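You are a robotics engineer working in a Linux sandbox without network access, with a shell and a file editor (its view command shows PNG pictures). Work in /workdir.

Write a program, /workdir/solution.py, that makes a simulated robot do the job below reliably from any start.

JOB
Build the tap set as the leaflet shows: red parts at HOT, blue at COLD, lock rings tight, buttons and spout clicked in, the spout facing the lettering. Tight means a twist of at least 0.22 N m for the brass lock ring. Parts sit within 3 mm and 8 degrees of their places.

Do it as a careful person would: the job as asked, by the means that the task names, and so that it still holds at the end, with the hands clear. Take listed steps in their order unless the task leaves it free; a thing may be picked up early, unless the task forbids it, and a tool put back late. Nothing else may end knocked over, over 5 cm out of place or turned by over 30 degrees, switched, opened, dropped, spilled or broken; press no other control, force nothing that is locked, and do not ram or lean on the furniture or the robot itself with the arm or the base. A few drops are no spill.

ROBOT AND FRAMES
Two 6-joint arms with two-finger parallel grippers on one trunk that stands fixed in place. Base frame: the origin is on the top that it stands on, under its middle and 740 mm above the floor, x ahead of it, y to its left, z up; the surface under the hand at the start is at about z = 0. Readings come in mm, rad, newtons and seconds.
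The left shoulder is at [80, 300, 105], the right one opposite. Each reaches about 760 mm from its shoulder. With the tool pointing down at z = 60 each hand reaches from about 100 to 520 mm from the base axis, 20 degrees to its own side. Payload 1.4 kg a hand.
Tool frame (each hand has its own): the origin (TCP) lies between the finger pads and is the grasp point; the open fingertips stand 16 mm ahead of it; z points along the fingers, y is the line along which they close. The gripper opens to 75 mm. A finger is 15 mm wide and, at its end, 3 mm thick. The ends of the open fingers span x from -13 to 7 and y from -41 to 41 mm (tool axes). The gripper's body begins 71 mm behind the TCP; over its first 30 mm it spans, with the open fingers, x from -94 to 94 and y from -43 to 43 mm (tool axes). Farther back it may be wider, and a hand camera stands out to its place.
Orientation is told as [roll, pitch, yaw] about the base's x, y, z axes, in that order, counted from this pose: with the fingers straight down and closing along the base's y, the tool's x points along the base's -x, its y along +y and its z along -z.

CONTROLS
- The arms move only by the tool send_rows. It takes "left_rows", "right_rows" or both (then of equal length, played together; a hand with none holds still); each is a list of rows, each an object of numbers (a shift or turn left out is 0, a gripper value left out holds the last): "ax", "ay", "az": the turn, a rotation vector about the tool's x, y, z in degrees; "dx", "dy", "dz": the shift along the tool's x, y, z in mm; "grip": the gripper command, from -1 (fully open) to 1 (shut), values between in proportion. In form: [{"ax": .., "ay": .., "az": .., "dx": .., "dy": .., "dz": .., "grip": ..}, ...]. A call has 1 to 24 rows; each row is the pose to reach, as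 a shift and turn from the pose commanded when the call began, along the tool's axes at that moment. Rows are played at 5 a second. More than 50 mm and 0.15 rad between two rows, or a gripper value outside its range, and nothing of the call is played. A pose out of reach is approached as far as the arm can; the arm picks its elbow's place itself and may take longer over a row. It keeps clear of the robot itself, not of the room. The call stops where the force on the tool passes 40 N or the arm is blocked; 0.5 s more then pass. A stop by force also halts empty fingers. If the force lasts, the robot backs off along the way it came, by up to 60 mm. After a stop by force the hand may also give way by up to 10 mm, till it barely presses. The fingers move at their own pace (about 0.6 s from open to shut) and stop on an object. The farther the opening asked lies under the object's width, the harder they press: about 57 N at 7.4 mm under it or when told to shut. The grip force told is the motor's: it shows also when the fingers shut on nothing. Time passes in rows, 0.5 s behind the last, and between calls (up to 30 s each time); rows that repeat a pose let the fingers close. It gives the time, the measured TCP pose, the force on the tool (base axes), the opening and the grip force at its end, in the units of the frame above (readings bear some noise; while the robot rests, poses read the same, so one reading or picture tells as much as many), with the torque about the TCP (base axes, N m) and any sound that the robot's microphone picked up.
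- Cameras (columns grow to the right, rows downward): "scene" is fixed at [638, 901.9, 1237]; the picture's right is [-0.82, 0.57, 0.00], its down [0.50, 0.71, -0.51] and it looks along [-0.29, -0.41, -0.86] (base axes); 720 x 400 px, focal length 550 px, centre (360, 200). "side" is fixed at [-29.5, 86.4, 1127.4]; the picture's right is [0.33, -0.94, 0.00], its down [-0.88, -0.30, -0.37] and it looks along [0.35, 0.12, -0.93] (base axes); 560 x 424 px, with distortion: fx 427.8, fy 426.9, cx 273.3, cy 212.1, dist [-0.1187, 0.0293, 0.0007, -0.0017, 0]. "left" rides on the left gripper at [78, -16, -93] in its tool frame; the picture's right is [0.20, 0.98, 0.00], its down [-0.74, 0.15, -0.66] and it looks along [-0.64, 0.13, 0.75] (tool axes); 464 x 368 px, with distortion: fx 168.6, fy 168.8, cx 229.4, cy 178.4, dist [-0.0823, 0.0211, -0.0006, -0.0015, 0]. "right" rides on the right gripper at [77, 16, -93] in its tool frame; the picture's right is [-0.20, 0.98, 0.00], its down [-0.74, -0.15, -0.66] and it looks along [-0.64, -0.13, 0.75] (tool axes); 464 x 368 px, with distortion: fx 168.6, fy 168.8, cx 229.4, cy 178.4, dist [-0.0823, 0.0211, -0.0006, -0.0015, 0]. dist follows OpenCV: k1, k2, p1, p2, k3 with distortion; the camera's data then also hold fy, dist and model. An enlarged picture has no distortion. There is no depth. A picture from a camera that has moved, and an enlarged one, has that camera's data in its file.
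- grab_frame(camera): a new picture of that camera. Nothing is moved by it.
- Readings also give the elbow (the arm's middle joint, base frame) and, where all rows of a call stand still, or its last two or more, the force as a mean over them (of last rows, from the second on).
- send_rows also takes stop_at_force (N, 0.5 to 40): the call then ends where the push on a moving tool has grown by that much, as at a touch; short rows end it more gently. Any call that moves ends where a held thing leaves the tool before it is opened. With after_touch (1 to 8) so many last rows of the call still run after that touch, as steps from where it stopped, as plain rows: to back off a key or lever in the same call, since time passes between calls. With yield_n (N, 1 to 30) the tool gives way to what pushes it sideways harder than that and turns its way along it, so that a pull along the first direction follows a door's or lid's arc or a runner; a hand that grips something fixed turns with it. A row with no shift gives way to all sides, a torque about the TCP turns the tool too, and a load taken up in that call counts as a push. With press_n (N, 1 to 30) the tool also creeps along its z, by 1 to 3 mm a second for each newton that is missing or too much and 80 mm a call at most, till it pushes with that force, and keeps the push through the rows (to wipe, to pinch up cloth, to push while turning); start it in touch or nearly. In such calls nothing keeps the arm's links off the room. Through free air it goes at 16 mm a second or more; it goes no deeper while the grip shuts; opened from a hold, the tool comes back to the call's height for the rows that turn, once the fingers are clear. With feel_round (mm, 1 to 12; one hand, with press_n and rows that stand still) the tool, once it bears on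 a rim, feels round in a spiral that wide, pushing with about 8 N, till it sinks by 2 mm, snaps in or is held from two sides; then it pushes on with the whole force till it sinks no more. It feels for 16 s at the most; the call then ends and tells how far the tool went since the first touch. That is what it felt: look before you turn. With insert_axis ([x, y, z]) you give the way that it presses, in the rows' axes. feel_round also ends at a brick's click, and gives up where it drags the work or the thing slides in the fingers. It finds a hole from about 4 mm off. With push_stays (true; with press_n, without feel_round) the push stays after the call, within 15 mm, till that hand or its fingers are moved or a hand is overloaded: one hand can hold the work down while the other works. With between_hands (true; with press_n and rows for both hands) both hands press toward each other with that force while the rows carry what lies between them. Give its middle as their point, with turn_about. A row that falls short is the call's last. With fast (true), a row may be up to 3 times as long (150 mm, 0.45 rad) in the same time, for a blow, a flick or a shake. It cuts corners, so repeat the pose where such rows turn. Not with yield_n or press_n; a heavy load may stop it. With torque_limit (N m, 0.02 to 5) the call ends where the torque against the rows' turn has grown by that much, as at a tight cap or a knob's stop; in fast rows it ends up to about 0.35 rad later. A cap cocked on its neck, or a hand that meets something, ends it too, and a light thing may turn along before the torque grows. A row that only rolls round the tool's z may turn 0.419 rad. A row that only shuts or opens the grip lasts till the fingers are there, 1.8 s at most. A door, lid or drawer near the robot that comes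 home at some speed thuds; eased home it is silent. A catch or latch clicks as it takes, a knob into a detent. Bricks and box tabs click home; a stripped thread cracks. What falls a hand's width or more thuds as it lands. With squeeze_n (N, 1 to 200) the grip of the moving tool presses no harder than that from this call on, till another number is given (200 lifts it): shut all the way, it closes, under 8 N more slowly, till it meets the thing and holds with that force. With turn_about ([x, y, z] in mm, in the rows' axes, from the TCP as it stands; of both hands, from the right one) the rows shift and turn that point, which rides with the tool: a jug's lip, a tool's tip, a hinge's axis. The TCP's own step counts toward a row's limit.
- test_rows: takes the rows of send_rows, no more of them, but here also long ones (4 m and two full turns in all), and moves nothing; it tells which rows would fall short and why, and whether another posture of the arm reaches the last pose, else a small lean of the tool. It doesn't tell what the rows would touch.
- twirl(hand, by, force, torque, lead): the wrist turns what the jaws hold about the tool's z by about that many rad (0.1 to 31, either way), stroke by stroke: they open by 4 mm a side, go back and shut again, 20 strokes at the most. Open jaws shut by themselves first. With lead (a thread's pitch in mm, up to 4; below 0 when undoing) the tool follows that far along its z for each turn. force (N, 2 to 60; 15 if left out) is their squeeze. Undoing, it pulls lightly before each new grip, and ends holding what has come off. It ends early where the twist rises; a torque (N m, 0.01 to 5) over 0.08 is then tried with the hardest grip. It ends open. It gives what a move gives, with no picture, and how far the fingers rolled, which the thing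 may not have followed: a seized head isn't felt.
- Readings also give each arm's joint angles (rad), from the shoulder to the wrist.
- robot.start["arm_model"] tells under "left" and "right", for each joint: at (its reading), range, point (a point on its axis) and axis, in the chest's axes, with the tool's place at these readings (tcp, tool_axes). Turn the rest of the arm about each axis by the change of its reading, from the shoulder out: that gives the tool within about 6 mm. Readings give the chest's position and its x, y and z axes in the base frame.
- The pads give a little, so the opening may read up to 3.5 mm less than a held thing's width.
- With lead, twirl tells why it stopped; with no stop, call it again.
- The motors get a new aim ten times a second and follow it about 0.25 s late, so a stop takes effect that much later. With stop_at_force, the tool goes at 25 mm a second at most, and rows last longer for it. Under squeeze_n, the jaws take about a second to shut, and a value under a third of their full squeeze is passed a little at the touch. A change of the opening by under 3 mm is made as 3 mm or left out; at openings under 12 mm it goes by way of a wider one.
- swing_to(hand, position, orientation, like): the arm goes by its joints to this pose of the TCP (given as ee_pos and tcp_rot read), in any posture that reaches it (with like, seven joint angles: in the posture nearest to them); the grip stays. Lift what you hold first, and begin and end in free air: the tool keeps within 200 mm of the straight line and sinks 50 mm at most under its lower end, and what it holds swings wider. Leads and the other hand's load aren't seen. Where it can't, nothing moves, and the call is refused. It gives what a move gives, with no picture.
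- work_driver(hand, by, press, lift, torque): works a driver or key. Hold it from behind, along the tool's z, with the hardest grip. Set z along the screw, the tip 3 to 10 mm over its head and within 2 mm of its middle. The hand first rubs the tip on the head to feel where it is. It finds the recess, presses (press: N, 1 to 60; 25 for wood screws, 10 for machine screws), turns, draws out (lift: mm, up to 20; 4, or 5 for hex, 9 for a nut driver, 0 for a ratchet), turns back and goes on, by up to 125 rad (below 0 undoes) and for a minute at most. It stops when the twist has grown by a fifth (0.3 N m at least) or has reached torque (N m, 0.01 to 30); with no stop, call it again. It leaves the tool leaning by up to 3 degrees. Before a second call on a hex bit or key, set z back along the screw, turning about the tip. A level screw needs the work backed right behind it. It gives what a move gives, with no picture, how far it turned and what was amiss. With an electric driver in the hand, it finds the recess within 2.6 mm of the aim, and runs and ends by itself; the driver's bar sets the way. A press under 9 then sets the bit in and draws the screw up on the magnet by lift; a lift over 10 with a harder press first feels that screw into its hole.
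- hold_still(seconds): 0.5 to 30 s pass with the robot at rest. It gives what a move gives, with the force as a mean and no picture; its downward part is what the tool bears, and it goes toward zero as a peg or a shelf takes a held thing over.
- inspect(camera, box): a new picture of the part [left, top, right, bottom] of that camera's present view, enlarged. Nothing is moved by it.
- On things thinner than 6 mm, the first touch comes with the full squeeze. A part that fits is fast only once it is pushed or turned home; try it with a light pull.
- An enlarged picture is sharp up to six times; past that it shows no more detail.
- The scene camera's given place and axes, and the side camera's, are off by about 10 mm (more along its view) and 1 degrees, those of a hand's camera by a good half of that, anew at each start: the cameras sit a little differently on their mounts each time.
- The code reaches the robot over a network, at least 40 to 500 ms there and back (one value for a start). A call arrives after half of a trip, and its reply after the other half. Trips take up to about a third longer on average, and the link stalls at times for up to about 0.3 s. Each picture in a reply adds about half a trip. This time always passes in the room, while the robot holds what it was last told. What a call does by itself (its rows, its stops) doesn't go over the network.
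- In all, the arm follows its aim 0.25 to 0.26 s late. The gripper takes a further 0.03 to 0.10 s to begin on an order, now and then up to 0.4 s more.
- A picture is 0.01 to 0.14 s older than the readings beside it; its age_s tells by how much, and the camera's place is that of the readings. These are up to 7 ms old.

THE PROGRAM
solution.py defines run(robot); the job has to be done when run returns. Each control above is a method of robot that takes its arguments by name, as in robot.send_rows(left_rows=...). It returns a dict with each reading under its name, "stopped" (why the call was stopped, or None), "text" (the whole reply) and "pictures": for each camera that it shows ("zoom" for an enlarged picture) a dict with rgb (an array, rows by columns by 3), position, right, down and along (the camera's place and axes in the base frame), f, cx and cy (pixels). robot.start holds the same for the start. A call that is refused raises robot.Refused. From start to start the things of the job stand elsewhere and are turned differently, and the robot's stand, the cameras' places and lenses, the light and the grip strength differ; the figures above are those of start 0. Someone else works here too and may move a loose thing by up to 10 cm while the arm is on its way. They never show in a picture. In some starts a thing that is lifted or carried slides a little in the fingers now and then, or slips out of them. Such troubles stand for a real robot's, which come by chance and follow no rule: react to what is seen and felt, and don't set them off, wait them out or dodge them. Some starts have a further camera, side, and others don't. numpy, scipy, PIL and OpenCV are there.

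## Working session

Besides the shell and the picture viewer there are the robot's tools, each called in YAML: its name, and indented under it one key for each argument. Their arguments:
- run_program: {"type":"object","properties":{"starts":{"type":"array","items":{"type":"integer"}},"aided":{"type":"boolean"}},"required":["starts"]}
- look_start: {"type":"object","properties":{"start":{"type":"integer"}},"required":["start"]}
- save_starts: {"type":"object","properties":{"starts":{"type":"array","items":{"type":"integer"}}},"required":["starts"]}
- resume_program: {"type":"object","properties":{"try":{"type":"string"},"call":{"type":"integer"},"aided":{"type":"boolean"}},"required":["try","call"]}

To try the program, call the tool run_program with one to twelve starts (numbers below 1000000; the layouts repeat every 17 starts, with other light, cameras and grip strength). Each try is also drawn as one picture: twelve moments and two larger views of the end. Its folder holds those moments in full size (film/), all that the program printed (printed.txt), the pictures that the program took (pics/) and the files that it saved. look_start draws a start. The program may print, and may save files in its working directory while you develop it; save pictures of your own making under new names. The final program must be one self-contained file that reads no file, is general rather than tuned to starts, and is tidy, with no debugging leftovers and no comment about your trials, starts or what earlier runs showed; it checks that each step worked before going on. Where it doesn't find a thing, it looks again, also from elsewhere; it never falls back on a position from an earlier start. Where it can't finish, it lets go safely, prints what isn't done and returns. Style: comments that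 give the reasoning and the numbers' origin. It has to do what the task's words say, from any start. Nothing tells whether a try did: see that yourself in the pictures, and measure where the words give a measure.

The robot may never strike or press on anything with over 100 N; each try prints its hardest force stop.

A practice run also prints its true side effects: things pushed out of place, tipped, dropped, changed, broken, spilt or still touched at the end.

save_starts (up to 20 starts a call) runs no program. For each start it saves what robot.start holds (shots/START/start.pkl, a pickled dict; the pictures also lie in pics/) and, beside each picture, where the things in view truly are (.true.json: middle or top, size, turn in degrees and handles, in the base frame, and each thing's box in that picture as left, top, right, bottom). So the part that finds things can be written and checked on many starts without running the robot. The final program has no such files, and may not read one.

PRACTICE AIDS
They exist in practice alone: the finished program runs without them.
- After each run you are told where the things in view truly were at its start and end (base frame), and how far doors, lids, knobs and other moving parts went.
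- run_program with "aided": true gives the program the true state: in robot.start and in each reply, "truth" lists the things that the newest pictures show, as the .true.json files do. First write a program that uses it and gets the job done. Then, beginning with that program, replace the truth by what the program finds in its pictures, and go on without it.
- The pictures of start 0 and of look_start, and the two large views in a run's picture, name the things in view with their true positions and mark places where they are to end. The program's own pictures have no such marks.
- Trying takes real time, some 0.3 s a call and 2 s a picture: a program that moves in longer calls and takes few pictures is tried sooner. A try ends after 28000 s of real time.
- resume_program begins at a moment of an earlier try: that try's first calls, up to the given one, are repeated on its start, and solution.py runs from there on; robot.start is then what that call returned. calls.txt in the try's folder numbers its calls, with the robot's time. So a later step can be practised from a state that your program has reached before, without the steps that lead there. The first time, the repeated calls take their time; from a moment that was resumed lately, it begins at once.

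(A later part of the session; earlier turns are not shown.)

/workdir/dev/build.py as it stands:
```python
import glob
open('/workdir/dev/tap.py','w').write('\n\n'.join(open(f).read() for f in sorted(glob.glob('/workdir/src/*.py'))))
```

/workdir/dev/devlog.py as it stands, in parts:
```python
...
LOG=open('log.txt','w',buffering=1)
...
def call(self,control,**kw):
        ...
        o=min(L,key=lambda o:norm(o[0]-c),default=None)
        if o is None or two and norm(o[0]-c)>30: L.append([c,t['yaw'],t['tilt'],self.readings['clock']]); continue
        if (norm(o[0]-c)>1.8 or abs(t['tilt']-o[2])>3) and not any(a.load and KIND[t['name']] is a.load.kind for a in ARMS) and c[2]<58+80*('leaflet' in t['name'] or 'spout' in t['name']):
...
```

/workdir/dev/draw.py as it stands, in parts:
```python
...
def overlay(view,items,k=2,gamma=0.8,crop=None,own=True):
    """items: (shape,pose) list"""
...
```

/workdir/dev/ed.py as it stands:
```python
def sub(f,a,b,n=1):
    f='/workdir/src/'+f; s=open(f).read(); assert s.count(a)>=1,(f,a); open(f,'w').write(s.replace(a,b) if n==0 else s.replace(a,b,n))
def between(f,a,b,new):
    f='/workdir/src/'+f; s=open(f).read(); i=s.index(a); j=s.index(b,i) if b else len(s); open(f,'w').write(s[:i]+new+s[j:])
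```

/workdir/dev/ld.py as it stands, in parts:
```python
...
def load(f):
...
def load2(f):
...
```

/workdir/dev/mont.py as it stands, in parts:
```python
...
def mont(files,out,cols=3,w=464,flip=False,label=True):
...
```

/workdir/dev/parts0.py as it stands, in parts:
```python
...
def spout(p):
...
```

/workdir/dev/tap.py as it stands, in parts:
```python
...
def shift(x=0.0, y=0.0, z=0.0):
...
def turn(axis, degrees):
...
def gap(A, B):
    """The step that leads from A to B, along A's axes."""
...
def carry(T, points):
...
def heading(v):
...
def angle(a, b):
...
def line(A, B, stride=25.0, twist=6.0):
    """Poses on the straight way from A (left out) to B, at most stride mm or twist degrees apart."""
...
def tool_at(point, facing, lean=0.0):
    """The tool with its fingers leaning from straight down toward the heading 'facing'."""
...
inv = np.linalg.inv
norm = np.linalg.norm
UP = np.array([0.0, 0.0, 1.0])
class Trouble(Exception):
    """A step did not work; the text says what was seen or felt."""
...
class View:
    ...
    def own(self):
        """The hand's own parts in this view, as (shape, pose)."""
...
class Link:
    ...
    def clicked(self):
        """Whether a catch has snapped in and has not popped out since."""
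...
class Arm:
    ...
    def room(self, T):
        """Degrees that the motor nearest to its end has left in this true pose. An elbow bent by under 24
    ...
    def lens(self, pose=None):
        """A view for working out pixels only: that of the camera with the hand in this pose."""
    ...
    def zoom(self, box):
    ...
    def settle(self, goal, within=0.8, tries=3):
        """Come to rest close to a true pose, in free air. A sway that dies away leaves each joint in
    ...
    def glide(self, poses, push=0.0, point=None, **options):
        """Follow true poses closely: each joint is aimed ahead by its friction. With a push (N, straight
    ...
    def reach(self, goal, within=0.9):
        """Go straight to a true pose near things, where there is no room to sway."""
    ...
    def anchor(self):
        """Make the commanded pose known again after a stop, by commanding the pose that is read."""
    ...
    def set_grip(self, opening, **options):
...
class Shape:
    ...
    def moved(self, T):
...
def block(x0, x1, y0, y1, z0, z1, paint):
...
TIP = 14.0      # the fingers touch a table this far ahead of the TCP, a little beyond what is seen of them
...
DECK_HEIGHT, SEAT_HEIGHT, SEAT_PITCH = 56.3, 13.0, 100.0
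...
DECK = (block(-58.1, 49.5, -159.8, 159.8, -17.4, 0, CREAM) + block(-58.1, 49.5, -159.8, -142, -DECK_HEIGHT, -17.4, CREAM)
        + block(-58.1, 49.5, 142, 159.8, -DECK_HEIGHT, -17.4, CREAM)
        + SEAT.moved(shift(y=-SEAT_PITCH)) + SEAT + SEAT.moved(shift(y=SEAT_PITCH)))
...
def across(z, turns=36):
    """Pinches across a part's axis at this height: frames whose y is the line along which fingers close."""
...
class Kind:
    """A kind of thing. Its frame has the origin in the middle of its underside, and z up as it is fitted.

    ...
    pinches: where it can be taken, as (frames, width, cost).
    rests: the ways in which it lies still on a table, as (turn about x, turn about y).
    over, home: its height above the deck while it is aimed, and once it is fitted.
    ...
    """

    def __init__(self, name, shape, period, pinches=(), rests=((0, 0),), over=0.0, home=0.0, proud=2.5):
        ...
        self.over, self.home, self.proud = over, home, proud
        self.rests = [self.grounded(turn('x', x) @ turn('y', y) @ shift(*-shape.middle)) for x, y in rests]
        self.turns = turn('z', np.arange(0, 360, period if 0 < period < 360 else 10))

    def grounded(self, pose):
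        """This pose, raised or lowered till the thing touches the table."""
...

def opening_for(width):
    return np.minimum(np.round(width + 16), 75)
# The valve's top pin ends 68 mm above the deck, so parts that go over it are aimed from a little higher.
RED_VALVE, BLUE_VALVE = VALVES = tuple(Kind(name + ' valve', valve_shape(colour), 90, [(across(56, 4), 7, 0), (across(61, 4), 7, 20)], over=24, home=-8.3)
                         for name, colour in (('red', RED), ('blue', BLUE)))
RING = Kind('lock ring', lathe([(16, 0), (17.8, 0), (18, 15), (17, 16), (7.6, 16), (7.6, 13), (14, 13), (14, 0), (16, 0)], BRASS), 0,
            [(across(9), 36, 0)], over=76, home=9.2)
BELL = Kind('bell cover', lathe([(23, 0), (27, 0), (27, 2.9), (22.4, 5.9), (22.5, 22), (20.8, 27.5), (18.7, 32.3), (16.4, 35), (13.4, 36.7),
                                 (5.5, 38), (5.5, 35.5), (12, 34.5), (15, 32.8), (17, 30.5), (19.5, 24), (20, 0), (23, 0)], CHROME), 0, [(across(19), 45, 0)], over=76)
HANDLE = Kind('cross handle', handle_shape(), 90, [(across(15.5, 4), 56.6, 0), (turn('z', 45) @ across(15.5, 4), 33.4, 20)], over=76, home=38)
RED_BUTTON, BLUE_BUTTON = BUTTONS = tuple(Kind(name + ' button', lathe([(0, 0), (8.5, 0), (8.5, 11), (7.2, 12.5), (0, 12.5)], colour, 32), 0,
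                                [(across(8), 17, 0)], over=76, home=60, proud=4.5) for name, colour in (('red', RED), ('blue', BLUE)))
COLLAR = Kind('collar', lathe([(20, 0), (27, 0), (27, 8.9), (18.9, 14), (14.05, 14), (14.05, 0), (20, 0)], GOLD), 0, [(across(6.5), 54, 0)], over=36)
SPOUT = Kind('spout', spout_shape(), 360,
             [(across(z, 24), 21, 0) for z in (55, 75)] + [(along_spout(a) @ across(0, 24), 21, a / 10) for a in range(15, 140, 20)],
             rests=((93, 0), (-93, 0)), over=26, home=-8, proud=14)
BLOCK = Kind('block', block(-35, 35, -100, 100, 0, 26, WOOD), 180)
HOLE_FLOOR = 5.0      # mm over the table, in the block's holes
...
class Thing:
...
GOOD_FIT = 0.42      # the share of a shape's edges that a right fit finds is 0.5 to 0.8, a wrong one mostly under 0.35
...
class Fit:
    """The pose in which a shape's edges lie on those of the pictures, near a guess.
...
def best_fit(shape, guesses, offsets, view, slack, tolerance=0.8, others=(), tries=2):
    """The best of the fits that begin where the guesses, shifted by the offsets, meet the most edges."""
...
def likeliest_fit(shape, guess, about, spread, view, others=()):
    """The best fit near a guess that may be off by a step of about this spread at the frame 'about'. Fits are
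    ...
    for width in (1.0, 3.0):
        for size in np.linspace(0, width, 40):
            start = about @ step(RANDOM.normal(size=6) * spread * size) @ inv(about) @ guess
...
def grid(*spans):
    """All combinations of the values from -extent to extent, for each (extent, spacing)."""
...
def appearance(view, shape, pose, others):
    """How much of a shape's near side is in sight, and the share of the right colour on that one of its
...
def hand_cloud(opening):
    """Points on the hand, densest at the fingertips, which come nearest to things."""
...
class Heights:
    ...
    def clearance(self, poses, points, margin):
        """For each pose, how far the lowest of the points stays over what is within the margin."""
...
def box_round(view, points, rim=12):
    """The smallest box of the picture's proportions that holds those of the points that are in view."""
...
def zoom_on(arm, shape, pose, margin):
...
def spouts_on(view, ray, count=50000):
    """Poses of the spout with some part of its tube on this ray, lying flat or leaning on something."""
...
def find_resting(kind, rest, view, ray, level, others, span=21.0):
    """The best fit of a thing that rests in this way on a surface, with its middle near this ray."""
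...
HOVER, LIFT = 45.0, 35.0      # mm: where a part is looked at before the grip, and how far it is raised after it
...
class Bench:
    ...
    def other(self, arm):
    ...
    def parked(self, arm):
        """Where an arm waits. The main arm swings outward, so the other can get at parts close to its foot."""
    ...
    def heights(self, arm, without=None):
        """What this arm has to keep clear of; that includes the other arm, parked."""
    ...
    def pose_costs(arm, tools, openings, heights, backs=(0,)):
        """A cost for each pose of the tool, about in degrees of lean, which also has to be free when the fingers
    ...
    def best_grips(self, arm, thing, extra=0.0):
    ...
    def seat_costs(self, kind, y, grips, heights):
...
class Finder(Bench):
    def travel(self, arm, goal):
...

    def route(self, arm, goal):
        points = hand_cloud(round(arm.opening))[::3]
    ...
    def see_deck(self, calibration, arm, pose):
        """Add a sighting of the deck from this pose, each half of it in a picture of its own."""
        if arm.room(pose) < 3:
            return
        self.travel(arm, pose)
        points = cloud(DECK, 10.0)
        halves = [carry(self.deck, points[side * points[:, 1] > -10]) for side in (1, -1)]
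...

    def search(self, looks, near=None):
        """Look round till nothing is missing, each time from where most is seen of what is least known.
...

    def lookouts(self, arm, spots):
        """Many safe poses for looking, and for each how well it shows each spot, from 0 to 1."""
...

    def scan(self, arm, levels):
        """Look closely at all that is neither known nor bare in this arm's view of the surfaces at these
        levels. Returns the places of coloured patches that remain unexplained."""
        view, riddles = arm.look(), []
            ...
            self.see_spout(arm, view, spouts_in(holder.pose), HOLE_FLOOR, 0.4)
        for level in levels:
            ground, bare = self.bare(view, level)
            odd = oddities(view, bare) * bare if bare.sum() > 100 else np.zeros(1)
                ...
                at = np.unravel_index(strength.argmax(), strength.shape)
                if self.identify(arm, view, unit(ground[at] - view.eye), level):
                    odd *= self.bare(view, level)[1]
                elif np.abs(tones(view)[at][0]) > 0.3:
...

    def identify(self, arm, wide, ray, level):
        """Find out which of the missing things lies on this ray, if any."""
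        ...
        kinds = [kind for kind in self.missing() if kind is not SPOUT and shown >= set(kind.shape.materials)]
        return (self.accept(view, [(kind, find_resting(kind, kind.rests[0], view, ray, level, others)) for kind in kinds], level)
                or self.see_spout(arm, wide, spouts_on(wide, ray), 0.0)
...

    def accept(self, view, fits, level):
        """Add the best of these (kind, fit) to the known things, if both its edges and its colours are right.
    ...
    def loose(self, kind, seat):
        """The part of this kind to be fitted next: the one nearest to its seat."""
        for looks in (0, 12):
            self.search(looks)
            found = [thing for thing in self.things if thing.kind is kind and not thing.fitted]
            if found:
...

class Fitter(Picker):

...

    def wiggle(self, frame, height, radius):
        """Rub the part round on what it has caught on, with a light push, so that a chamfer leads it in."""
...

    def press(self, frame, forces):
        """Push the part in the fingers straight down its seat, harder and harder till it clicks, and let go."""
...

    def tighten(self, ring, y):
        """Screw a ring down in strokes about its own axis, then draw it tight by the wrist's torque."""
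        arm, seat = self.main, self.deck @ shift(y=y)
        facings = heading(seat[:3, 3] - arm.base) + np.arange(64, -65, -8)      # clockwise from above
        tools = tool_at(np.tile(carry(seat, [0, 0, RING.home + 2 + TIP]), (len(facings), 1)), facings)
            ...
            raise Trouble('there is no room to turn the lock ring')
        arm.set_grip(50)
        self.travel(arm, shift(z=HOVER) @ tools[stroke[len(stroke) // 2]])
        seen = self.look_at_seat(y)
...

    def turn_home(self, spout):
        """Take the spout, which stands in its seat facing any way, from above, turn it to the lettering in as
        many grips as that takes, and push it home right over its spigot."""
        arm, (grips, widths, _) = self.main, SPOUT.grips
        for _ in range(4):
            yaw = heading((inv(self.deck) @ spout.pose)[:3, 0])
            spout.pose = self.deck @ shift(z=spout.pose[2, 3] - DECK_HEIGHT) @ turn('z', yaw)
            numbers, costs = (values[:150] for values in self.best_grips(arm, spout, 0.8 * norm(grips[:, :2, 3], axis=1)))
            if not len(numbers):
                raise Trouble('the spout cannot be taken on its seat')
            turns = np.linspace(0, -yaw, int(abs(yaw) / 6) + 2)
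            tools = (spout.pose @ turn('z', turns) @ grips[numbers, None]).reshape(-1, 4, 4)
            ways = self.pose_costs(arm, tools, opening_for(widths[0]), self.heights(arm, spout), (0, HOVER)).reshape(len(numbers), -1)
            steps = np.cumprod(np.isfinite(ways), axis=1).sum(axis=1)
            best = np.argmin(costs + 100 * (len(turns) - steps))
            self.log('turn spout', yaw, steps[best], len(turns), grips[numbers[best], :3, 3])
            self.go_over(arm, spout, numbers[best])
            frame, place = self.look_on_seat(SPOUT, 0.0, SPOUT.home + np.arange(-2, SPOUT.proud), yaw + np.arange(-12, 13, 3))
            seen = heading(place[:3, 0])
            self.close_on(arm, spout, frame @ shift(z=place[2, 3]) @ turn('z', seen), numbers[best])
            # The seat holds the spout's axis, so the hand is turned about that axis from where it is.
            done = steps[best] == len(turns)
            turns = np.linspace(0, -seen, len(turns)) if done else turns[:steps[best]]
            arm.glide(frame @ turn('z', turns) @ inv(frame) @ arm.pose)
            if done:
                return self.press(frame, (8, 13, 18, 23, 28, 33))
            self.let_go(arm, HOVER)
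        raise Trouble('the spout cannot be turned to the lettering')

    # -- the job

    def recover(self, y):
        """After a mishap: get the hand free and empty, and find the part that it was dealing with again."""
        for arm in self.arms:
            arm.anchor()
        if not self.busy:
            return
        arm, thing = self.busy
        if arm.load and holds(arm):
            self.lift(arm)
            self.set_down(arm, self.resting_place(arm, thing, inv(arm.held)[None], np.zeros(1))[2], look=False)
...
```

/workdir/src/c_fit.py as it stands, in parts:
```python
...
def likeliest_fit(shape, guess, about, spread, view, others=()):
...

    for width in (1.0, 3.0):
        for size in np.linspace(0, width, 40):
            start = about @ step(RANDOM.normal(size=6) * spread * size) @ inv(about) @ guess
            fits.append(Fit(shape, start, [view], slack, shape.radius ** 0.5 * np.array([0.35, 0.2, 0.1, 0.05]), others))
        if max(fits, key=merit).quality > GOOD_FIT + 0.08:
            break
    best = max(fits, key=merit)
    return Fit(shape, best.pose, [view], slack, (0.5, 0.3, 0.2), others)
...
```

```bash
cd /workdir && python3 - <<'E'
import sys; sys.path.insert(0,'dev')
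from ed import *
# ---- things
sub('b_things.py',"rests: the ways in which it lies still on a table, as (turn about x, turn about y).","rests: the ways in which it lies still on a table, as (tilt about x, turn about its own z); the usual one first.")
sub('b_things.py',"turn('x', x) @ turn('y', y) @ shift(*-shape.middle)) for x, y in rests]","turn('x', x) @ turn('z', z) @ shift(*-shape.middle)) for x, z in rests]")
sub('b_things.py',"def opening_for(width):","""ANY_WAY_UP = (0, 0), (90, 0), (180, 0)


def opening_for(width):""")
sub('b_things.py',"(across(61, 4), 7, 20)], over=24","(across(61, 4), 7, 20)], ((0, 0), (80.3, 0), (101.2, 0)), over=24")
sub('b_things.py',"[(across(9), 36, 0)], over","[(across(9), 36, 0)], ANY_WAY_UP, over")
sub('b_things.py',"[(across(19), 45, 0)], over","[(across(19), 45, 0)], ((0, 0), (103, 0), (180, 0)), over")
sub('b_things.py',"33.4, 20)], over","33.4, 20)], ((0, 0), (53, 45), (180, 0)), over")
sub('b_things.py',"[(across(8), 17, 0)], over","[(across(8), 17, 0)], ANY_WAY_UP, over")
sub('b_things.py',"[(across(6.5), 54, 0)], over","[(across(6.5), 54, 0)], ANY_WAY_UP, over")
sub('b_things.py',"BLOCK = Kind('block'","""# Before it is pushed home, the spout stands a little higher and leans to its nozzle as far as the seat lets it.
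LOOSE_SPOUT = shift(z=SPOUT.home + 12) @ turn('y', -3.6) @ shift(z=-11)
BLOCK = Kind('block'""")
# ---- finding
sub('h_find.py','''    def route(self, arm, goal):''','''    def go_to_look(self, arm, goal):
        """Whether the hand has got to a pose for looking. There are always other such poses to try."""
        try:
            self.travel(arm, goal)
        except Trouble as trouble:
            self.log('NO LOOK', trouble)
            return False
        return True

    def route(self, arm, goal):''')
sub('h_find.py','''        if arm.room(pose) < 3:
            return
        self.travel(arm, pose)
''','''        if arm.room(pose) < 3 or not self.go_to_look(arm, pose):
            return
''')
between('h_find.py','    def search','    def lookouts','''    def search(self, looks, fallen=False, near=None):
        """Look round till nothing is missing, each time from where most is seen of what is least known. A thing
        that was lost is first looked for near its last place; if it has fallen, it may lie any way up, and also
        on the deck or the block."""
        spots = grid((700, 30), (900, 30), (0, 1))
        spots = spots[self.within_reach(spots)]
        spots = np.vstack([spots + 8 * UP, spots + 120 * UP])
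        wanted = (spots[:, 2] < 50) * (1.0 if near is None else 0.02 + closeness(spots, near, 90))
        for _ in range(looks):
            if not self.missing():
                break
            choices = [(arm, *self.lookouts(arm, spots)) for arm in self.arms]
            gains = [seen @ wanted * (1.0 if arm is self.main else 0.7) for arm, _, seen in choices]
            k = int(gains[1].max() > gains[0].max())
            arm, poses, seen = choices[k]
            if self.go_to_look(arm, poses[gains[k].argmax()]):
                wanted *= 1 - 0.8 * seen[gains[k].argmax()]
                for place in self.scan(arm, fallen):
                    wanted += 0.3 * closeness(spots, place, 45)
        self.lost = [thing for thing in self.lost if thing.kind in self.missing()]

''')
sub('h_find.py','''    def scan(self, arm, levels):
        """Look closely at all that is neither known nor bare in this arm's view of the surfaces at these
        levels. Returns the places of coloured patches that remain unexplained."""''','''    def scan(self, arm, fallen):
        """Look closely at all that is neither known nor bare in this arm's view. Returns the places of coloured
        patches that remain unexplained."""''')
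sub('h_find.py',"        for level in levels:\n","        for level in (0.0, DECK_HEIGHT, BLOCK.shape.high[2]) if fallen else (0.0,):\n")
sub('h_find.py',"view.eye), level):\n                    odd","view.eye), level, fallen):\n                    odd")
sub('h_find.py',"def identify(self, arm, wide, ray, level):","def identify(self, arm, wide, ray, level, fallen):")
between('h_find.py',"        return (self.accept(view, [(kind, find_resting(kind, kind.rests[0]","    def accept",'''        fits = [(kind, find_resting(kind, rest, view, ray, level, others)) for kind in kinds for rest in kind.rests[:None if fallen else 1]]
        return self.accept(view, fits, level) or self.see_spout(arm, wide, spouts_on(wide, ray), 0.0)

''')
sub('h_find.py','''        for looks in (0, 12):
            self.search(looks)
''','''        for looks, fallen in ((0, False), (8, False), (8, True)):
            self.search(looks, fallen)
''')
# ---- fitting
between('j_fit.py','class Fitter','    def wiggle','''def well_down(kind, place):
    """Whether a part with this pose in a seat's frame has entered that seat."""
    return norm(place[:2, 3]) < 4 and place[2, 3] < kind.home + kind.proud and place[2, 2] > 0.99


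def nearest_home(kind, place):
    """The right pose nearest to this one, both in a seat's frame, and whether the part counts as there. The
    limits are the job's 3 mm and 8 degrees, less about twice the error of the measurement."""
    homes = shift(z=RING_TIGHT if kind is RING else kind.home) @ kind.turns[:1 if kind is SPOUT else None]
    errors = gap(homes, place)
    best = norm(errors[:, 3:], axis=1).argmin()
    return homes[best], norm(errors[best, :2]) < 2.5 and errors[best, 2] < 2.2 and norm(errors[best, 3:5 + bool(kind.period)]) < 6


class Fitter(Picker):

    # -- looking

    def look_at_seat(self, y):
        """A seat's frame as the main arm's camera sees it, from the deck and what is fitted there. The picture
        tells its tilt less well than the calibration does; where it tells little at all, that alone is used."""
        arm, seat = self.main, self.deck @ shift(y=y)
        here = [thing for thing in self.things if thing.fitted and abs(gap(seat, thing.pose)[1]) < 50]
        shape = sum((thing.shape.moved(inv(seat) @ thing.pose) for thing in here), DECK.moved(shift(y=-y)))
        view = arm.zoom(box_round(arm.lens(), carry(seat, [*grid((58, 58), (45, 45), (0, 1)), (0, 0, 68)]), 2))
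        others = [(thing.shape, arm.pose @ arm.held if thing is arm.load else thing.pose) for thing in self.things if thing not in here]
        fit = Fit(shape, seat, [view], [2, 2, 1.5, 0.06, 0.06, 0.4], (2.5, 1.5, 0.8, 0.4, 0.2), others)
        self.note('seat', Thing(Kind('seat', shape, 0), seat), view, fit)
        return fit.pose if fit.quality > GOOD_FIT and norm(gap(seat, fit.pose)[:3]) < 6 else seat

    def step_back(self, kind, y):
        """Take the main camera to a place near a seat from which it shows, at a slant, what may be on it."""
        arm, seat = self.main, self.deck @ shift(y=y)
        top = kind.home + kind.shape.high[2] + 3
        poses, seen = self.lookouts(arm, carry(seat, [(-40, 0, 3), (0, -40, 3), (0, 40, 3), (0, 0, max(top, 72)), (0, 0, max(top, 72) + 10)]))
        ways = (poses @ arm.mount)[:, :3, 3] - seat[:3, 3]
        self.travel(arm, poses[np.argmax(seen.mean(axis=1) ** 2 * np.minimum(angle(ways, UP), 35) / norm(ways, axis=1))])

    def look_on_seat(self, thing, y, rises, turns):
        """The pose, in a seat's frame, of a part that may stand there higher than it should by one of the rises,
        and turned from how it was last by one of the turns; None if it is not seen. The fit is held to the
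        seat's axis, which makes the height and the turn the more exact."""
        arm, kind, frame = self.main, thing.kind, self.look_at_seat(y)
        lowest = LOOSE_SPOUT if kind is SPOUT and not self.link.clicked else shift(z=RING_TIGHT if kind is RING else kind.home)
        guesses = frame @ turn('z', heading((inv(frame) @ thing.pose)[:3, 0]) + (turns if kind.period else np.zeros(1))) @ lowest
        corners = carry(guesses, kind.shape.middle + grid((1, 1), (1, 1), (1, 1)) * (kind.shape.high - kind.shape.low) / 2).reshape(-1, 3)
        view = arm.zoom(box_round(arm.lens(), np.vstack([corners - 4 * UP, corners + (max(rises) + 4) * UP]), 6))
        others = [(DECK, self.deck)] + [(other.shape, other.pose) for other in self.things if other.fitted]
        fit = best_fit(kind.shape, guesses, np.outer(rises, UP), view, [0.3, 0.3, 2, 1.5, 1.5, 5], others=others, tries=3)
        self.note('on', Thing(kind, guesses[0]), view, fit)
        if fit.quality > GOOD_FIT and appearance(view, kind.shape, fit.pose, others + view.own())[1] > 0.3:
            return inv(frame) @ fit.pose

    def confirm(self, thing, y):
        """Check that a part that has been let go sits at its place. One picture may mislead, so a fault is
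        believed only if it shows from two more places."""
        seat = self.deck @ shift(y=y)
        for again in range(3):
            if again or thing.kind is SPOUT:      # the spout is too large to be seen from right over it
                self.step_back(thing.kind, y)
            place = self.look_on_seat(thing, y, np.arange(-2, 8), np.array([0, -5, 5]))
            if place is not None:
                home, there = nearest_home(thing.kind, place)
                self.log('confirm', gap(home, place))
                thing.pose, thing.fitted = seat @ (home if there else place), there
                if there:
                    return
        raise Trouble('the %s does not sit at its place' % thing.kind.name)

    # -- putting on

    def insert(self, y):
        """Bring the part in the main hand onto its seat. Returns the frame of the seat, turned as the part is."""
        arm, kind = self.main, self.main.load.kind
        bottom = kind.home + (2 if kind is SPOUT else -2)      # the spout must not click in yet
        for _ in range(4):
            costs = self.seat_costs(kind, y, inv(arm.held)[None], self.heights(arm))[0]
            if not np.isfinite(costs.min()):
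                raise Trouble('the %s sits too badly in the fingers to be fitted' % kind.name)
            turned = kind.turns[costs.argmin()]
            over = self.deck @ shift(y=y, z=kind.over) @ turned @ inv(arm.held)
            if norm(gap(arm.pose, over)[:3]) > 15:
                self.travel(arm, over)
            arm.settle(over, 1.5, 2)
            self.look_in_hand(arm)
            frame = self.look_at_seat(y) @ turned
            arm.reach(shift(z=kind.over - 4) @ frame @ inv(arm.held), 0.6)
            for radius in (1.5, 2.5, 3.5, None):
                height = self.lower(arm, frame, bottom)
                self.log('low', gap(frame, arm.pose @ arm.held))
                if height < kind.home + kind.proud:
                    return frame
                if radius:
                    self.wiggle(frame, height, radius)
            arm.glide(line(arm.pose, shift(z=kind.over - height) @ arm.pose, 7.0))
        raise Trouble('the %s does not go onto its seat' % kind.name)

''')
between('j_fit.py','    def press','    def tighten','''    def press(self, tool, frame, forces):
        """From this pose of the tool, push the part in the fingers straight down its seat, harder and harder till
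        it clicks, and let go."""
        arm = self.main
        for force in forces:
            if not self.link.clicked:
                arm.glide([tool] * 2, push=[force - 2, force], point=frame[:3, 3])
                self.log('press', force, self.link.readings[arm.name + '_ft_force'], gap(frame, arm.pose @ arm.held))
        self.let_go(arm, HOVER)
        if not self.link.clicked:
            raise Trouble('it has not clicked in')

''')
between('j_fit.py',"        facings = heading(seat[:3, 3] - arm.base) + np.arange(64","        arm.set_grip(50)\n        self.travel",'''        facings = heading(seat[:3, 3] - arm.base) + np.arange(104, -105, -8)      # clockwise from above
        tools = tool_at(np.tile(carry(seat, [0, 0, RING.home + 2 + TIP]), (len(facings), 1)), facings)
        lowest = shift(z=RING_TIGHT - RING.home) @ tools
        free = (arm.room(lowest) > 5) & (self.heights(arm, ring).clearance(lowest, hand_cloud(50), 6) > 0)
        strokes = [np.arange(first, first + count) for count in range(4, 18) for first in range(len(free) - count + 1) if free[first:first + count].all()]
        if not strokes:
            raise Trouble('there is no room to turn the lock ring')
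        stroke = max(strokes, key=lambda run: len(run) - 0.1 * abs(run.mean() - len(free) // 2))
''')
between('j_fit.py','    def turn_home',None,'''    def turn_home(self, spout):
        """Take the spout, which stands loosely in its seat, from above, and turn it to the lettering in as many
        grips as that takes. Only then is it pushed home, since it no longer swivels once it has clicked."""
        arm = self.main
        for _ in range(5):
            yaw = heading((inv(self.deck) @ spout.pose)[:3, 0])
            spout.pose = self.deck @ turn('z', yaw) @ LOOSE_SPOUT
            number, end = self.turning_grip(spout, yaw)
            self.go_over(arm, spout, number)
            view = zoom_on(arm, SPOUT.shape, spout.pose, 12)
            fit = best_fit(SPOUT.shape, self.deck @ turn('z', yaw + np.arange(-15, 16, 3)) @ LOOSE_SPOUT, grid((4, 1), (4, 1), (0, 1)), view,
                           [2, 2, 1.5, 0.2, 0.2, 5], others=self.near(spout.middle, spout), tries=4)
            self.note('seen', spout, view, fit)
            if fit.quality < GOOD_FIT:
                raise Trouble('the spout is not seen on its seat')
            self.close_on(arm, spout, fit.pose, number)
            # It clicks in only if it is upright within a degree, so the seat's axis is taken from this picture too.
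            seen = inv(self.deck) @ fit.pose @ inv(LOOSE_SPOUT)
            frame = self.deck @ shift(*np.clip(seen[:3, 3], -3, 3))
            self.log('turn spout', yaw, heading(seen[:3, 0]), end, seen[:3, 3], SPOUT.grips.after[number, :3, 3])
            turns = np.linspace(heading(seen[:3, 0]), end, int(abs(yaw - end) / 5) + 2)
            turns += 360 * np.round((yaw - turns[0]) / 360) * np.linspace(1, 0, len(turns))
            tools = frame @ turn('z', turns) @ shift(z=SPOUT.home + 2) @ inv(arm.held)
            arm.glide([*line(arm.pose, tools[0], 2.5, 1.5), *tools[1:]])
            if end == 0:
                arm.reach(tools[-1], 0.6)
                return self.press(shift(z=-2) @ tools[-1], frame, (8, 13, 18, 23, 28, 33))
            self.let_go(arm, HOVER)
        raise Trouble('the spout cannot be turned to the lettering')

    def turning_grip(self, spout, yaw):
        """The number of the grip that turns the spout farthest toward the lettering, and the turn that is left
        then. It is near the spigot's axis, since a push anywhere else would cock the spout."""
        arm, grips = self.main, SPOUT.grips
        numbers, costs = self.best_grips(arm, spout, 0.8 * norm(grips.after[:, :2, 3], axis=1))
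        if not len(numbers):
            raise Trouble('the spout cannot be taken on its seat')
        picks = np.unique(np.round(np.geomspace(1, len(numbers), 400)).astype(int) - 1)
        turns = np.linspace(yaw, 0, int(abs(yaw) / 6) + 2)
        tools = self.deck @ turn('z', turns) @ shift(z=SPOUT.home) @ grips.after[numbers[picks], None]
        ways = self.pose_costs(arm, tools.reshape(-1, 4, 4), grips.openings[0], self.heights(arm, spout), (0, HOVER)).reshape(len(picks), -1)
        steps = np.maximum(np.cumprod(ways < 120, axis=1).sum(axis=1), 1)
        best = np.argmin(costs[picks] + ways[np.arange(len(picks)), steps - 1].clip(0, 120) + 10 * (len(turns) - steps) + 60 * (steps < len(turns)))
        return numbers[picks[best]], turns[steps[best] - 1]

    # -- the job

    def seated(self, kind, y):
        """The part of this kind that an earlier attempt has left on this seat and that need not come off again."""
        for thing in self.things:
            place = inv(self.deck @ shift(y=y)) @ thing.pose
            if thing.kind is kind and well_down(kind, place):
                good = self.link.clicked if kind in BUTTONS else kind in (RING, SPOUT) or nearest_home(kind, place)[1]
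                return thing if good else None

    def fit(self, kind, y):
        thing = self.seated(kind, y)
        if not thing:
            thing, self.link.sounds = self.fetch(kind, y), ''
            frame = self.insert(y)
            if kind in BUTTONS:
                self.press(self.main.pose, frame, (6, 10, 14, 19, 25))
            else:
                self.let_go(self.main, HOVER if kind is SPOUT else 25)
        self.busy = self.main, thing
        if kind is RING:
            self.tighten(thing, y)
        if kind is SPOUT and not self.link.clicked:
            self.turn_home(thing)
        self.confirm(thing, y)

    def free_hand(self, y):
        """After a mishap: get the hand empty and clear. Returns the part that it was dealing with, if the place
        of that is now in doubt."""
        for arm in self.arms:
            arm.anchor()
        if not self.busy:
            return None
        arm, thing = self.busy
        if arm.load and holds(arm) and not well_down(thing.kind, inv(self.deck @ shift(y=y)) @ arm.pose @ arm.held):
            return self.put_aside(arm)
        if arm.load and not holds(arm):      # it has slipped out, and lies somewhere below
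            thing.pose, arm.load = thing.kind.grounded(arm.pose @ arm.held), None
        self.let_go(arm, HOVER)
        return thing

    def find_again(self, thing, y):
        """Look for a part on its seat, if it was last near that, and else round its last place."""
        kind, seat = thing.kind, self.deck @ shift(y=y)
        if norm(gap(seat, thing.pose)[:2]) < 40:
            thing.pose = seat @ shift(z=kind.home) @ turn('z', heading((inv(seat) @ thing.pose)[:3, 0]))
            for _ in range(3):
                self.step_back(kind, y)
                place = self.look_on_seat(thing, y, np.arange(-2, kind.over - kind.home - 6), np.arange(-45, 45, 6))
                if place is not None:
                    thing.pose = seat @ place
                    return
        # The block may have been moved together with a spout that stood in it.
        gone = [thing] + [other for other in self.things if other.kind is BLOCK and kind is SPOUT]
        self.things, self.busy = [other for other in self.things if other not in gone], None
        self.lost += gone
        self.search(8, True, thing.middle)

    def attempt(self, kind, y):
        self.busy, self.link.sounds = None, ''
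        for again in range(8):
            try:
                doubtful = self.free_hand(y) if again else None
                if doubtful:
                    self.find_again(doubtful, y)
                self.log('STEP', kind.name, y)
                return self.fit(kind, y)
            except Trouble as trouble:
                print('%s: %s' % (kind.name, trouble))
                self.log('TROUBLE', trouble)
        with contextlib.suppress(Trouble):
            self.free_hand(y)
        raise Trouble('the %s is not fitted, nor is any part that comes after it' % kind.name)

    def build(self):
        self.begin()
        self.search(14)
        if not self.hot_side:
            raise Trouble('the lettering is not seen')
        hot = SEAT_PITCH * np.sign(self.hot_side)
        self.log('hot', self.hot_side)
        self.note('map', None, None, None)
        pairs = [VALVES, (RING, RING), (BELL, BELL), (HANDLE, HANDLE), BUTTONS]
        for kind, y in [step for pair in pairs for step in zip(pair, (hot, -hot))] + [(COLLAR, 0.0), (SPOUT, 0.0)]:
            self.attempt(kind, y)


def run(robot):
    job = Fitter(robot)
    try:
        job.build()
        print('The tap set is built.')
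    except Trouble as trouble:
        print('Not done: %s.' % trouble)
    if job.main:
        job.go_to_look(job.main, job.parked(job.main))
''')
sub('c_fit.py',"for size in np.linspace(0, width, 40):","for size in np.linspace(0, width, int(7 * shape.radius ** 0.5)):")
E
python3 dev/build.py && python3 -c "
import sys; sys.path.insert(0,'dev'); import tap
for k in (tap.RED_VALVE,tap.RING,tap.RED_BUTTON,tap.SPOUT): print(k.name,int(7*k.shape.radius**.5))"
cat > dev/full.py <<'E'
import sys; sys.path.insert(0,'/workdir/dev')
from devlog import *
import tap
class J(Dev,Fitter): pass
tap.Fitter=J
@guarded
def run(robot):
    tap.run(robot); print('END',time.process_time(),file=LOG)
E
sed -i "s/self.readings\['clock'\]\]); continue/self.readings['clock']]); continue/" dev/devlog.py; grep -n "near(" src/*.py | head -20
```

```text
red valve 45
lock ring 36
red button 25
spout 65
src/h_find.py:201:            self.accept(view, [(BLOCK, find_resting(BLOCK, BLOCK.rests[0], view, unit(place - view.eye), 0.0, self.near(place), 42.0))], 0.0)
src/h_find.py:212:        return self.accept(view, [(SPOUT, refit_spout(self.cover(view), heights, poses[0], self.near(poses[0, :3, 3])))], level)
src/h_find.py:214:    def near(self, place, without=None):
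src/h_find.py:220:        view, others = arm.zoom(box_round(wide, place + grid((45, 45), (45, 45), (30, 30)), 0)), self.near(place)
src/h_find.py:233:            share, colours = appearance(view, kind.shape, fit.pose, self.near(fit.pose[:3, 3]) + view.own())
src/i_work.py:13:        view, others = zoom_on(arm, thing.shape, thing.pose, span), self.near(thing.middle, thing)
src/i_work.py:36:        fit = likeliest_fit(thing.shape, view.hand @ arm.held, view.hand @ shift(z=TIP / 2), np.array(spread), view, self.near(view.hand[:3, 3]))
src/j_fit.py:189:                           [2, 2, 1.5, 0.2, 0.2, 5], others=self.near(spout.middle, spout), tries=4)
```

```bash
cd /workdir && cat > /tmp/t.py <<'E'
import sys,time; sys.path.insert(0,'/workdir/dev')
from ld import *
import re
for run in ('030_start1','030_start4','030_start8','030_start0'):
  for l in open(f'/workdir/runs/{run}/log.txt'):
    m=re.search(r'#(\d+) held spout',l)
    if not m: continue
    n=int(m.group(1))
    if run=='030_start4' and n not in (241,248): continue
    D,v=load2(f'/workdir/runs/{run}/{n:03d}.pkl'); t=time.time()
    oth=[(s,p) for s,p in D['standing'] if s is not SPOUT.shape and norm(carry(p,s.middle)-v.hand[:3,3])<s.radius+150]
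    f=likeliest_fit(SPOUT.shape,D['guess'],v.hand@shift(z=7),np.array([4,1,4,6,8,6]),v,oth)
    print(run,n,'old %.2f new %.2f'%(D['q'],f.quality),gap(D['pose'],f.pose).round(1),gap(D['guess'],f.pose).round(0),'%.0fs'%(time.time()-t))
E
python3 /tmp/t.py; cp dev/full.py solution.py
```

```text
030_start1 169 old 0.46 new 0.58 [-2.  -7.1 -6.5 -0.8  2.7 -1.5] [-8. -4.  0. -0.  6. -2.] 1s
030_start1 170 old 0.41 new 0.35 [  3.  -24.8   5.1 -12.3  -2.9  -2.6] [-3.  9.  2.  2.  0.  3.] 2s
030_start1 175 old 0.63 new 0.63 [ 0.   0.   0.1  0.   0.  -0. ] [-0.  0. -1. -0.  1.  1.] 1s
030_start1 176 old 0.59 new 0.56 [-0.2  0.1 -0.   0.   0.1  0.1] [ 1. -1.  0. -1. -2. -0.] 1s
030_start4 241 old 0.59 new 0.51 [ 1.9 -0.5 -1.6 -4.3 -4.3 -0.8] [ 2.  1. -3. -5. -4.  2.] 1s
030_start4 248 old 0.57 new 0.37 [  4.1   3.    4.5 -15.8  -7.4  13.3] [ 4. -5.  3. -6. -3.  3.] 2s
030_start8 146 old 0.41 new 0.52 [ 19.1 -29.5  16.3 -14.8  -9.5  -1.4] [-9. -4.  1. -2.  7. -1.] 1s
030_start8 151 old 0.63 new 0.63 [ 0.4 -0.3  0.2 -0.1 -0.2 -0.1] [-1. -0. -1.  0.  1.  0.] 1s
030_start8 152 old 0.59 new 0.59 [-0.  -0.  -0.1 -0.3 -0.3  0.2] [ 1. -1.  0. -1. -2.  0.] 1s
```

```bash
cd /workdir && grep -n -B8 -A3 "#248" runs/030_start4/log.txt | cut -c1-170; grep -n -B6 -A3 "#170" runs/030_start1/log.txt | cut -c1-170; cat > /tmp/t.py <<'E'
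import sys,time; sys.path.insert(0,'/workdir/dev')
from ld import *
fs=[]
for run,n in (('030_start4',248),('030_start1',170)):
    D,v=load2(f'/workdir/runs/{run}/{n:03d}.pkl'); t=time.time()
    oth=[(s,p) for s,p in D['standing'] if s is not SPOUT.shape and norm(carry(p,s.middle)-v.hand[:3,3])<s.radius+150]
    f=likeliest_fit(SPOUT.shape,D['guess'],v.hand@shift(z=7),np.array([4,1,4,6,8,6]),v,oth)
    for tag,p in (('g',D['guess']),('o',D['pose']),('n',f.pose)):
        fn=f'/tmp/{n}{tag}.png'; cv2.imwrite(fn,overlay(v,[(SPOUT.shape,p)],k=1)[::-1,::-1]); fs.append(fn)
        A=v.hand@shift(z=7); print(n,tag,gap(A,p@inv(D['guess'])@A).round(1))
import os; os.system('python3 /workdir/dev/mont.py 3 460 '+' '.join(fs))
E
python3 /tmp/t.py
```

```text
515-2348 #245 try spout 0.67 0.88 1.00 [227.  55.  26.]
516-2348 FOUND spout [209.28 -16.    16.18]
517-2348 STEP spout 0.00
518-2348 costs 102.16 5.53
519-2348 move to [115.78 147.95  17.48] 93.00
520-2348 grip right spout [209.28 -16.    16.18] lean 2.59
521-2358 #246 seen spout 0.60 [-1.06  0.4   5.7   4.65  0.75 -1.91]
522-2372 #247 held spout 0.46 [ -1.75   5.14   2.73 -12.73  -3.36  14.49] [-72.35  -1.76  -1.07]
523:2376 #248 held spout 0.57 [ -0.52  -6.12  -1.87   9.66   3.82 -10.57] [-71.99  -0.61  -7.37]
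524-2391 costs 107.05 21.42
525-2391 move to [149.2   52.71  17.48] 93.00
526-2391 grip right spout [161.66  88.49  14.06] lean 3.24
314-1266 costs inf 38.75
315-1266 move to [196.08  30.79  17.48] 93.00
316-1266 grip left spout [491.59  62.65  14.69] lean 11.87
317-1281 #168 seen spout 0.56 [ 4.66  3.69 -1.14 -0.07 -0.91  3.48]
318-1294 MOVED silver spout [497.  65.  14.] -> [493.  69.  14.] yaw 90.0 84.0 tilt 94 since 1292
319-1297 #169 held spout 0.46 [-5.57  3.25  6.42  0.34  3.3  -0.4 ] [66.63  5.6  20.52]
320:1307 #170 held spout 0.41 [-8.76 34.24  3.6  13.97  3.28  5.63] [57.76 14.15 53.84]
321-1307 TROUBLE the spout is not seen in the fingers
322-1341 #171 scan right [ 193. -192.  292.] cpu 79
323-1341 spout score 0.17
248 g [ 0.  0. -0. -0. -0.  0.]
248 o [  0.5   4.6 -18.8 -11.3   9.3   2.4]
248 n [  0.5   4.6 -18.8 -11.2   9.3   2.4]
170 g [-0.  0.  0. -0. -0. -0.]
170 o [ -3.2   3.7  18.1  -5.2 -14.3   2.6]
170 n [-3.3  2.6  6.9 -2.9 -2.  -0.3]
```

View /workdir/view/a.png

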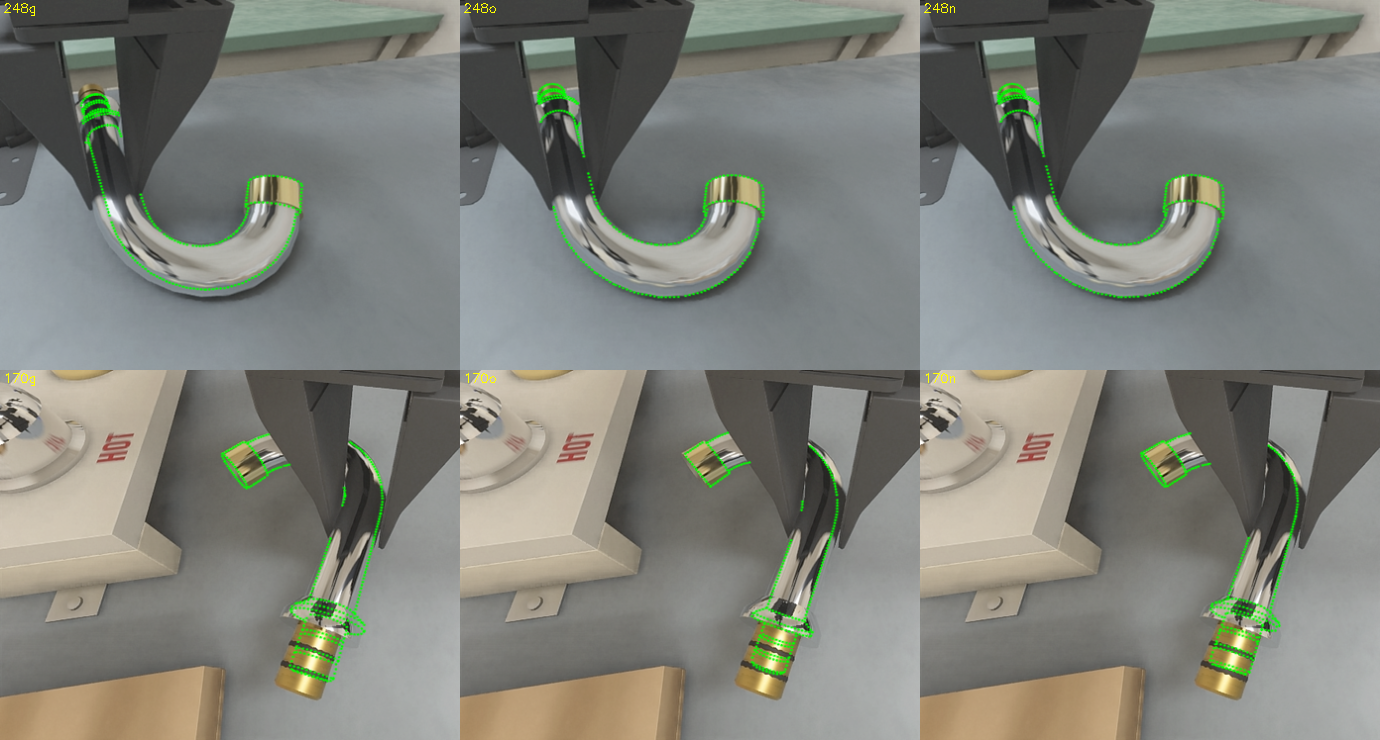

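```bash
cd /workdir && python3 - <<'E'
import sys; sys.path.insert(0,'dev')
from ed import *
sub('c_fit.py',"    for width in (1.0, 3.0):\n        for size in np.linspace(0, width, int(7 * shape.radius ** 0.5)):","    for width in (1.0, 2.0, 3.5):\n        for size in np.linspace(0, width, int(20 + shape.radius)):")
sub('c_fit.py',"quality > GOOD_FIT + 0.08:\n            break\n    best","quality > GOOD_FIT + 0.13:\n            break\n    best")
E
python3 dev/build.py; cp dev/full.py solution.py
```

```text
(no output)
```

run_program:
  starts: [9,13,16,4]
  aided: true

```text
start 9: the program ran to its end; ended at 1430 s after 809 calls; force stops 0; side effects: none; picture: runs/034_start9/film.png
truly, at the start (base frame, mm): red valve middle [261.0, -187.0, 38.0], turned 1.0 degrees; silver bell cover middle [449.0, -361.0, 19.0], turned -124.0 degrees; gold cross handle middle [550.0, -463.0, 11.0], turned 132.0 degrees; blue valve middle [102.0, -189.0, 38.0], turned 64.0 degrees; silver bell cover middle [257.0, -371.0, 19.0], turned 154.0 degrees; gold cross handle middle [315.0, -525.0, 11.0], turned -31.0 degrees; gold spout collar middle [155.0, 18.0, 7.0], turned 132.0 degrees; brass lock ring middle [168.0, 145.0, 8.0], turned 111.0 degrees; red button middle [174.0, -146.0, 6.0], turned -51.0 degrees; brass lock ring middle [356.0, 196.0, 8.0], turned 148.0 degrees; blue button middle [176.0, -287.0, 6.0], turned 173.0 degrees; silver spout middle [403.0, -6.0, 72.0], turned 2.0 degrees; tap set leaflet middle [639.0, -134.0, 133.0], turned -101.0 degrees; valve block middle [337.0, 31.0, 13.0], turned -88.0 degrees
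truly, at the end (base frame, mm): red valve middle [338.0, -100.0, 86.0], turned 0.0 degrees; silver bell cover middle [339.0, -100.0, 75.0], turned -87.0 degrees; gold cross handle middle [339.0, -100.0, 105.0], turned -179.0 degrees; blue valve middle [339.0, -300.0, 86.0], turned -91.0 degrees; silver bell cover middle [338.0, -301.0, 75.0], turned 122.0 degrees; gold cross handle middle [339.0, -300.0, 105.0], turned 0.0 degrees; gold spout collar middle [340.0, -200.0, 63.0], turned 76.0 degrees; brass lock ring middle [339.0, -300.0, 69.0], turned -88.0 degrees; red button middle [338.0, -100.0, 122.0], turned 49.0 degrees; brass lock ring middle [339.0, -100.0, 69.0], turned 120.0 degrees; blue button middle [339.0, -300.0, 122.0], turned 174.0 degrees; silver spout middle [302.0, -199.0, 116.0], turned -91.0 degrees; valve block middle [343.0, 23.0, 13.0], turned -80.0 degrees
The tap set is built.

start 13: the program ran to its end; ended at 1642 s after 900 calls; force stops 0; side effects: none; picture: runs/034_start13/film.png
truly, at the start (base frame, mm): red valve middle [252.0, -196.0, 38.0], turned -142.0 degrees; silver bell cover middle [429.0, -255.0, 19.0], turned -170.0 degrees; gold cross handle middle [243.0, -426.0, 11.0], turned -42.0 degrees; blue valve middle [378.0, 250.0, 38.0], turned -126.0 degrees; silver bell cover middle [421.0, -375.0, 19.0], turned 64.0 degrees; gold cross handle middle [349.0, -466.0, 11.0], turned 0.0 degrees; gold spout collar middle [495.0, 198.0, 7.0], turned -22.0 degrees; brass lock ring middle [128.0, 216.0, 8.0], turned 3.0 degrees; red button middle [245.0, -71.0, 6.0], turned -99.0 degrees; brass lock ring middle [316.0, 182.0, 8.0], turned 125.0 degrees; blue button middle [175.0, -232.0, 6.0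], turned 136.0 degrees; silver spout middle [473.0, 93.0, 14.0], turned 95.0 degrees; tap set leaflet middle [624.0, -237.0, 133.0], turned -83.0 degrees; valve block middle [343.0, 61.0, 13.0], turned -89.0 degrees
truly, at the end (base frame, mm): red valve middle [339.0, -100.0, 86.0], turned -178.0 degrees; silver bell cover middle [339.0, -100.0, 75.0], turned -121.0 degrees; gold cross handle middle [339.0, -100.0, 105.0], turned 0.0 degrees; blue valve middle [339.0, -300.0, 86.0], turned 180.0 degrees; silver bell cover middle [339.0, -300.0, 75.0], turned 34.0 degrees; gold cross handle middle [339.0, -300.0, 105.0], turned 0.0 degrees; gold spout collar middle [339.0, -200.0, 63.0], turned -17.0 degrees; brass lock ring middle [339.0, -300.0, 69.0], turned 173.0 degrees; red button middle [339.0, -100.0, 122.0], turned -72.0 degrees; brass lock ring middle [339.0, -100.0, 69.0], turned 113.0 degrees; blue button middle [339.0, -300.0, 122.0], turned 149.0 degrees; silver spout middle [302.0, -202.0, 116.0], turned -87.0 degrees; valve block middle [343.0, 61.0, 13.0], turned -89.0 degrees
blue valve: the fingers met something on their way to the blue valve
The tap set is built.

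start 16: the program ran to its end; ended at 1224 s after 910 calls; force stops 0; side effects: none; picture: runs/034_start16/film.png
truly, at the start (base frame, mm): red valve middle [632.0, 137.0, 38.0], turned 134.0 degrees; silver bell cover middle [156.0, -335.0, 19.0], turned 68.0 degrees; gold cross handle middle [200.0, -475.0, 11.0], turned -52.0 degrees; blue valve middle [141.0, 116.0, 38.0], turned 99.0 degrees; silver bell cover middle [292.0, -465.0, 19.0], turned 84.0 degrees; gold cross handle middle [81.0, -505.0, 11.0], turned 101.0 degrees; gold spout collar middle [423.0, 270.0, 7.0], turned 98.0 degrees; brass lock ring middle [218.0, 176.0, 8.0], turned 116.0 degrees; red button middle [227.0, -204.0, 6.0], turned 14.0 degrees; brass lock ring middle [329.0, 199.0, 8.0], turned 5.0 degrees; blue button middle [235.0, -332.0, 6.0], turned 19.0 degrees; silver spout middle [421.0, 99.0, 14.0], turned 124.0 degrees; tap set leaflet middle [568.0, -285.0, 133.0], turned -83.0 degrees; valve block middle [344.0, 55.0, 13.0], turned -90.0 degrees
truly, at the end (base frame, mm): red valve middle [339.0, -100.0, 86.0], turned 0.0 degrees; silver bell cover middle [339.0, -99.0, 75.0], turned -57.0 degrees; gold cross handle middle [339.0, -100.0, 105.0], turned 0.0 degrees; blue valve middle [338.0, -300.0, 86.0], turned 0.0 degrees; silver bell cover middle [339.0, -300.0, 75.0], turned 119.0 degrees; gold cross handle middle [339.0, -300.0, 105.0], turned 180.0 degrees; gold spout collar middle [339.0, -199.0, 63.0], turned -11.0 degrees; red button middle [339.0, -100.0, 122.0], turned 80.0 degrees; brass lock ring middle [339.0, -100.0, 69.0], turned -49.0 degrees; blue button middle [338.0, -300.0, 122.0], turned -71.0 degrees; silver spout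 middle [302.0, -201.0, 116.0], turned -89.0 degrees; valve block middle [344.0, 55.0, 13.0], turned -90.0 degrees
The tap set is built.

start 4: the program ran to its end; ended at 2698 s after 1887 calls; force stops 0; side effects: none; picture: runs/034_start4/film.png
truly, at the start (base frame, mm): red valve middle [378.0, 172.0, 38.0], turned -134.0 degrees; silver bell cover middle [155.0, -507.0, 19.0], turned 120.0 degrees; gold cross handle middle [506.0, -594.0, 11.0], turned 55.0 degrees; blue valve middle [252.0, -388.0, 38.0], turned 50.0 degrees; silver bell cover middle [315.0, -556.0, 19.0], turned 134.0 degrees; gold cross handle middle [311.0, -679.0, 11.0], turned -101.0 degrees; gold spout collar middle [177.0, 60.0, 7.0], turned -168.0 degrees; brass lock ring middle [189.0, 136.0, 8.0], turned -95.0 degrees; red button middle [145.0, -206.0, 6.0], turned -70.0 degrees; brass lock ring middle [354.0, 55.0, 8.0], turned -17.0 degrees; blue button middle [253.0, -213.0, 6.0], turned -129.0 degrees; silver spout middle [476.0, 8.0, 14.0], turned 50.0 degrees; tap set leaflet middle [629.0, -317.0, 133.0], turned -89.0 degrees; valve block middle [353.0, -33.0, 13.0], turned -86.0 degrees
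truly, at the end (base frame, mm): red valve middle [339.0, -200.0, 86.0], turned -179.0 degrees; silver bell cover middle [339.0, -400.0, 75.0], turned -73.0 degrees; gold cross handle middle [339.0, -200.0, 105.0], turned 97.0 degrees; blue valve middle [339.0, -400.0, 86.0], turned 90.0 degrees; gold spout collar middle [339.0, -301.0, 63.0], turned 119.0 degrees; brass lock ring middle [339.0, -400.0, 69.0], turned 152.0 degrees; red button middle [339.0, -200.0, 122.0], turned 70.0 degrees; brass lock ring middle [339.0, -200.0, 69.0], turned -58.0 degrees; blue button middle [339.0, -400.0, 122.0], turned -152.0 degrees; silver spout middle [376.0, -272.0, 120.0], turned 127.0 degrees; valve block middle [347.0, -33.0, 13.0], turned -87.0 degrees
spout: the spout is not seen on its seat
spout: the spout is not seen on its seat
spout: the spout is not seen on its seat
spout: no loose spout is found
spout: no loose spout is found
spout: no loose spout is found
spout: no loose spout is found
spout: no loose spout is found
Not done: the spout is not fitted, nor is any part that comes after it.
```

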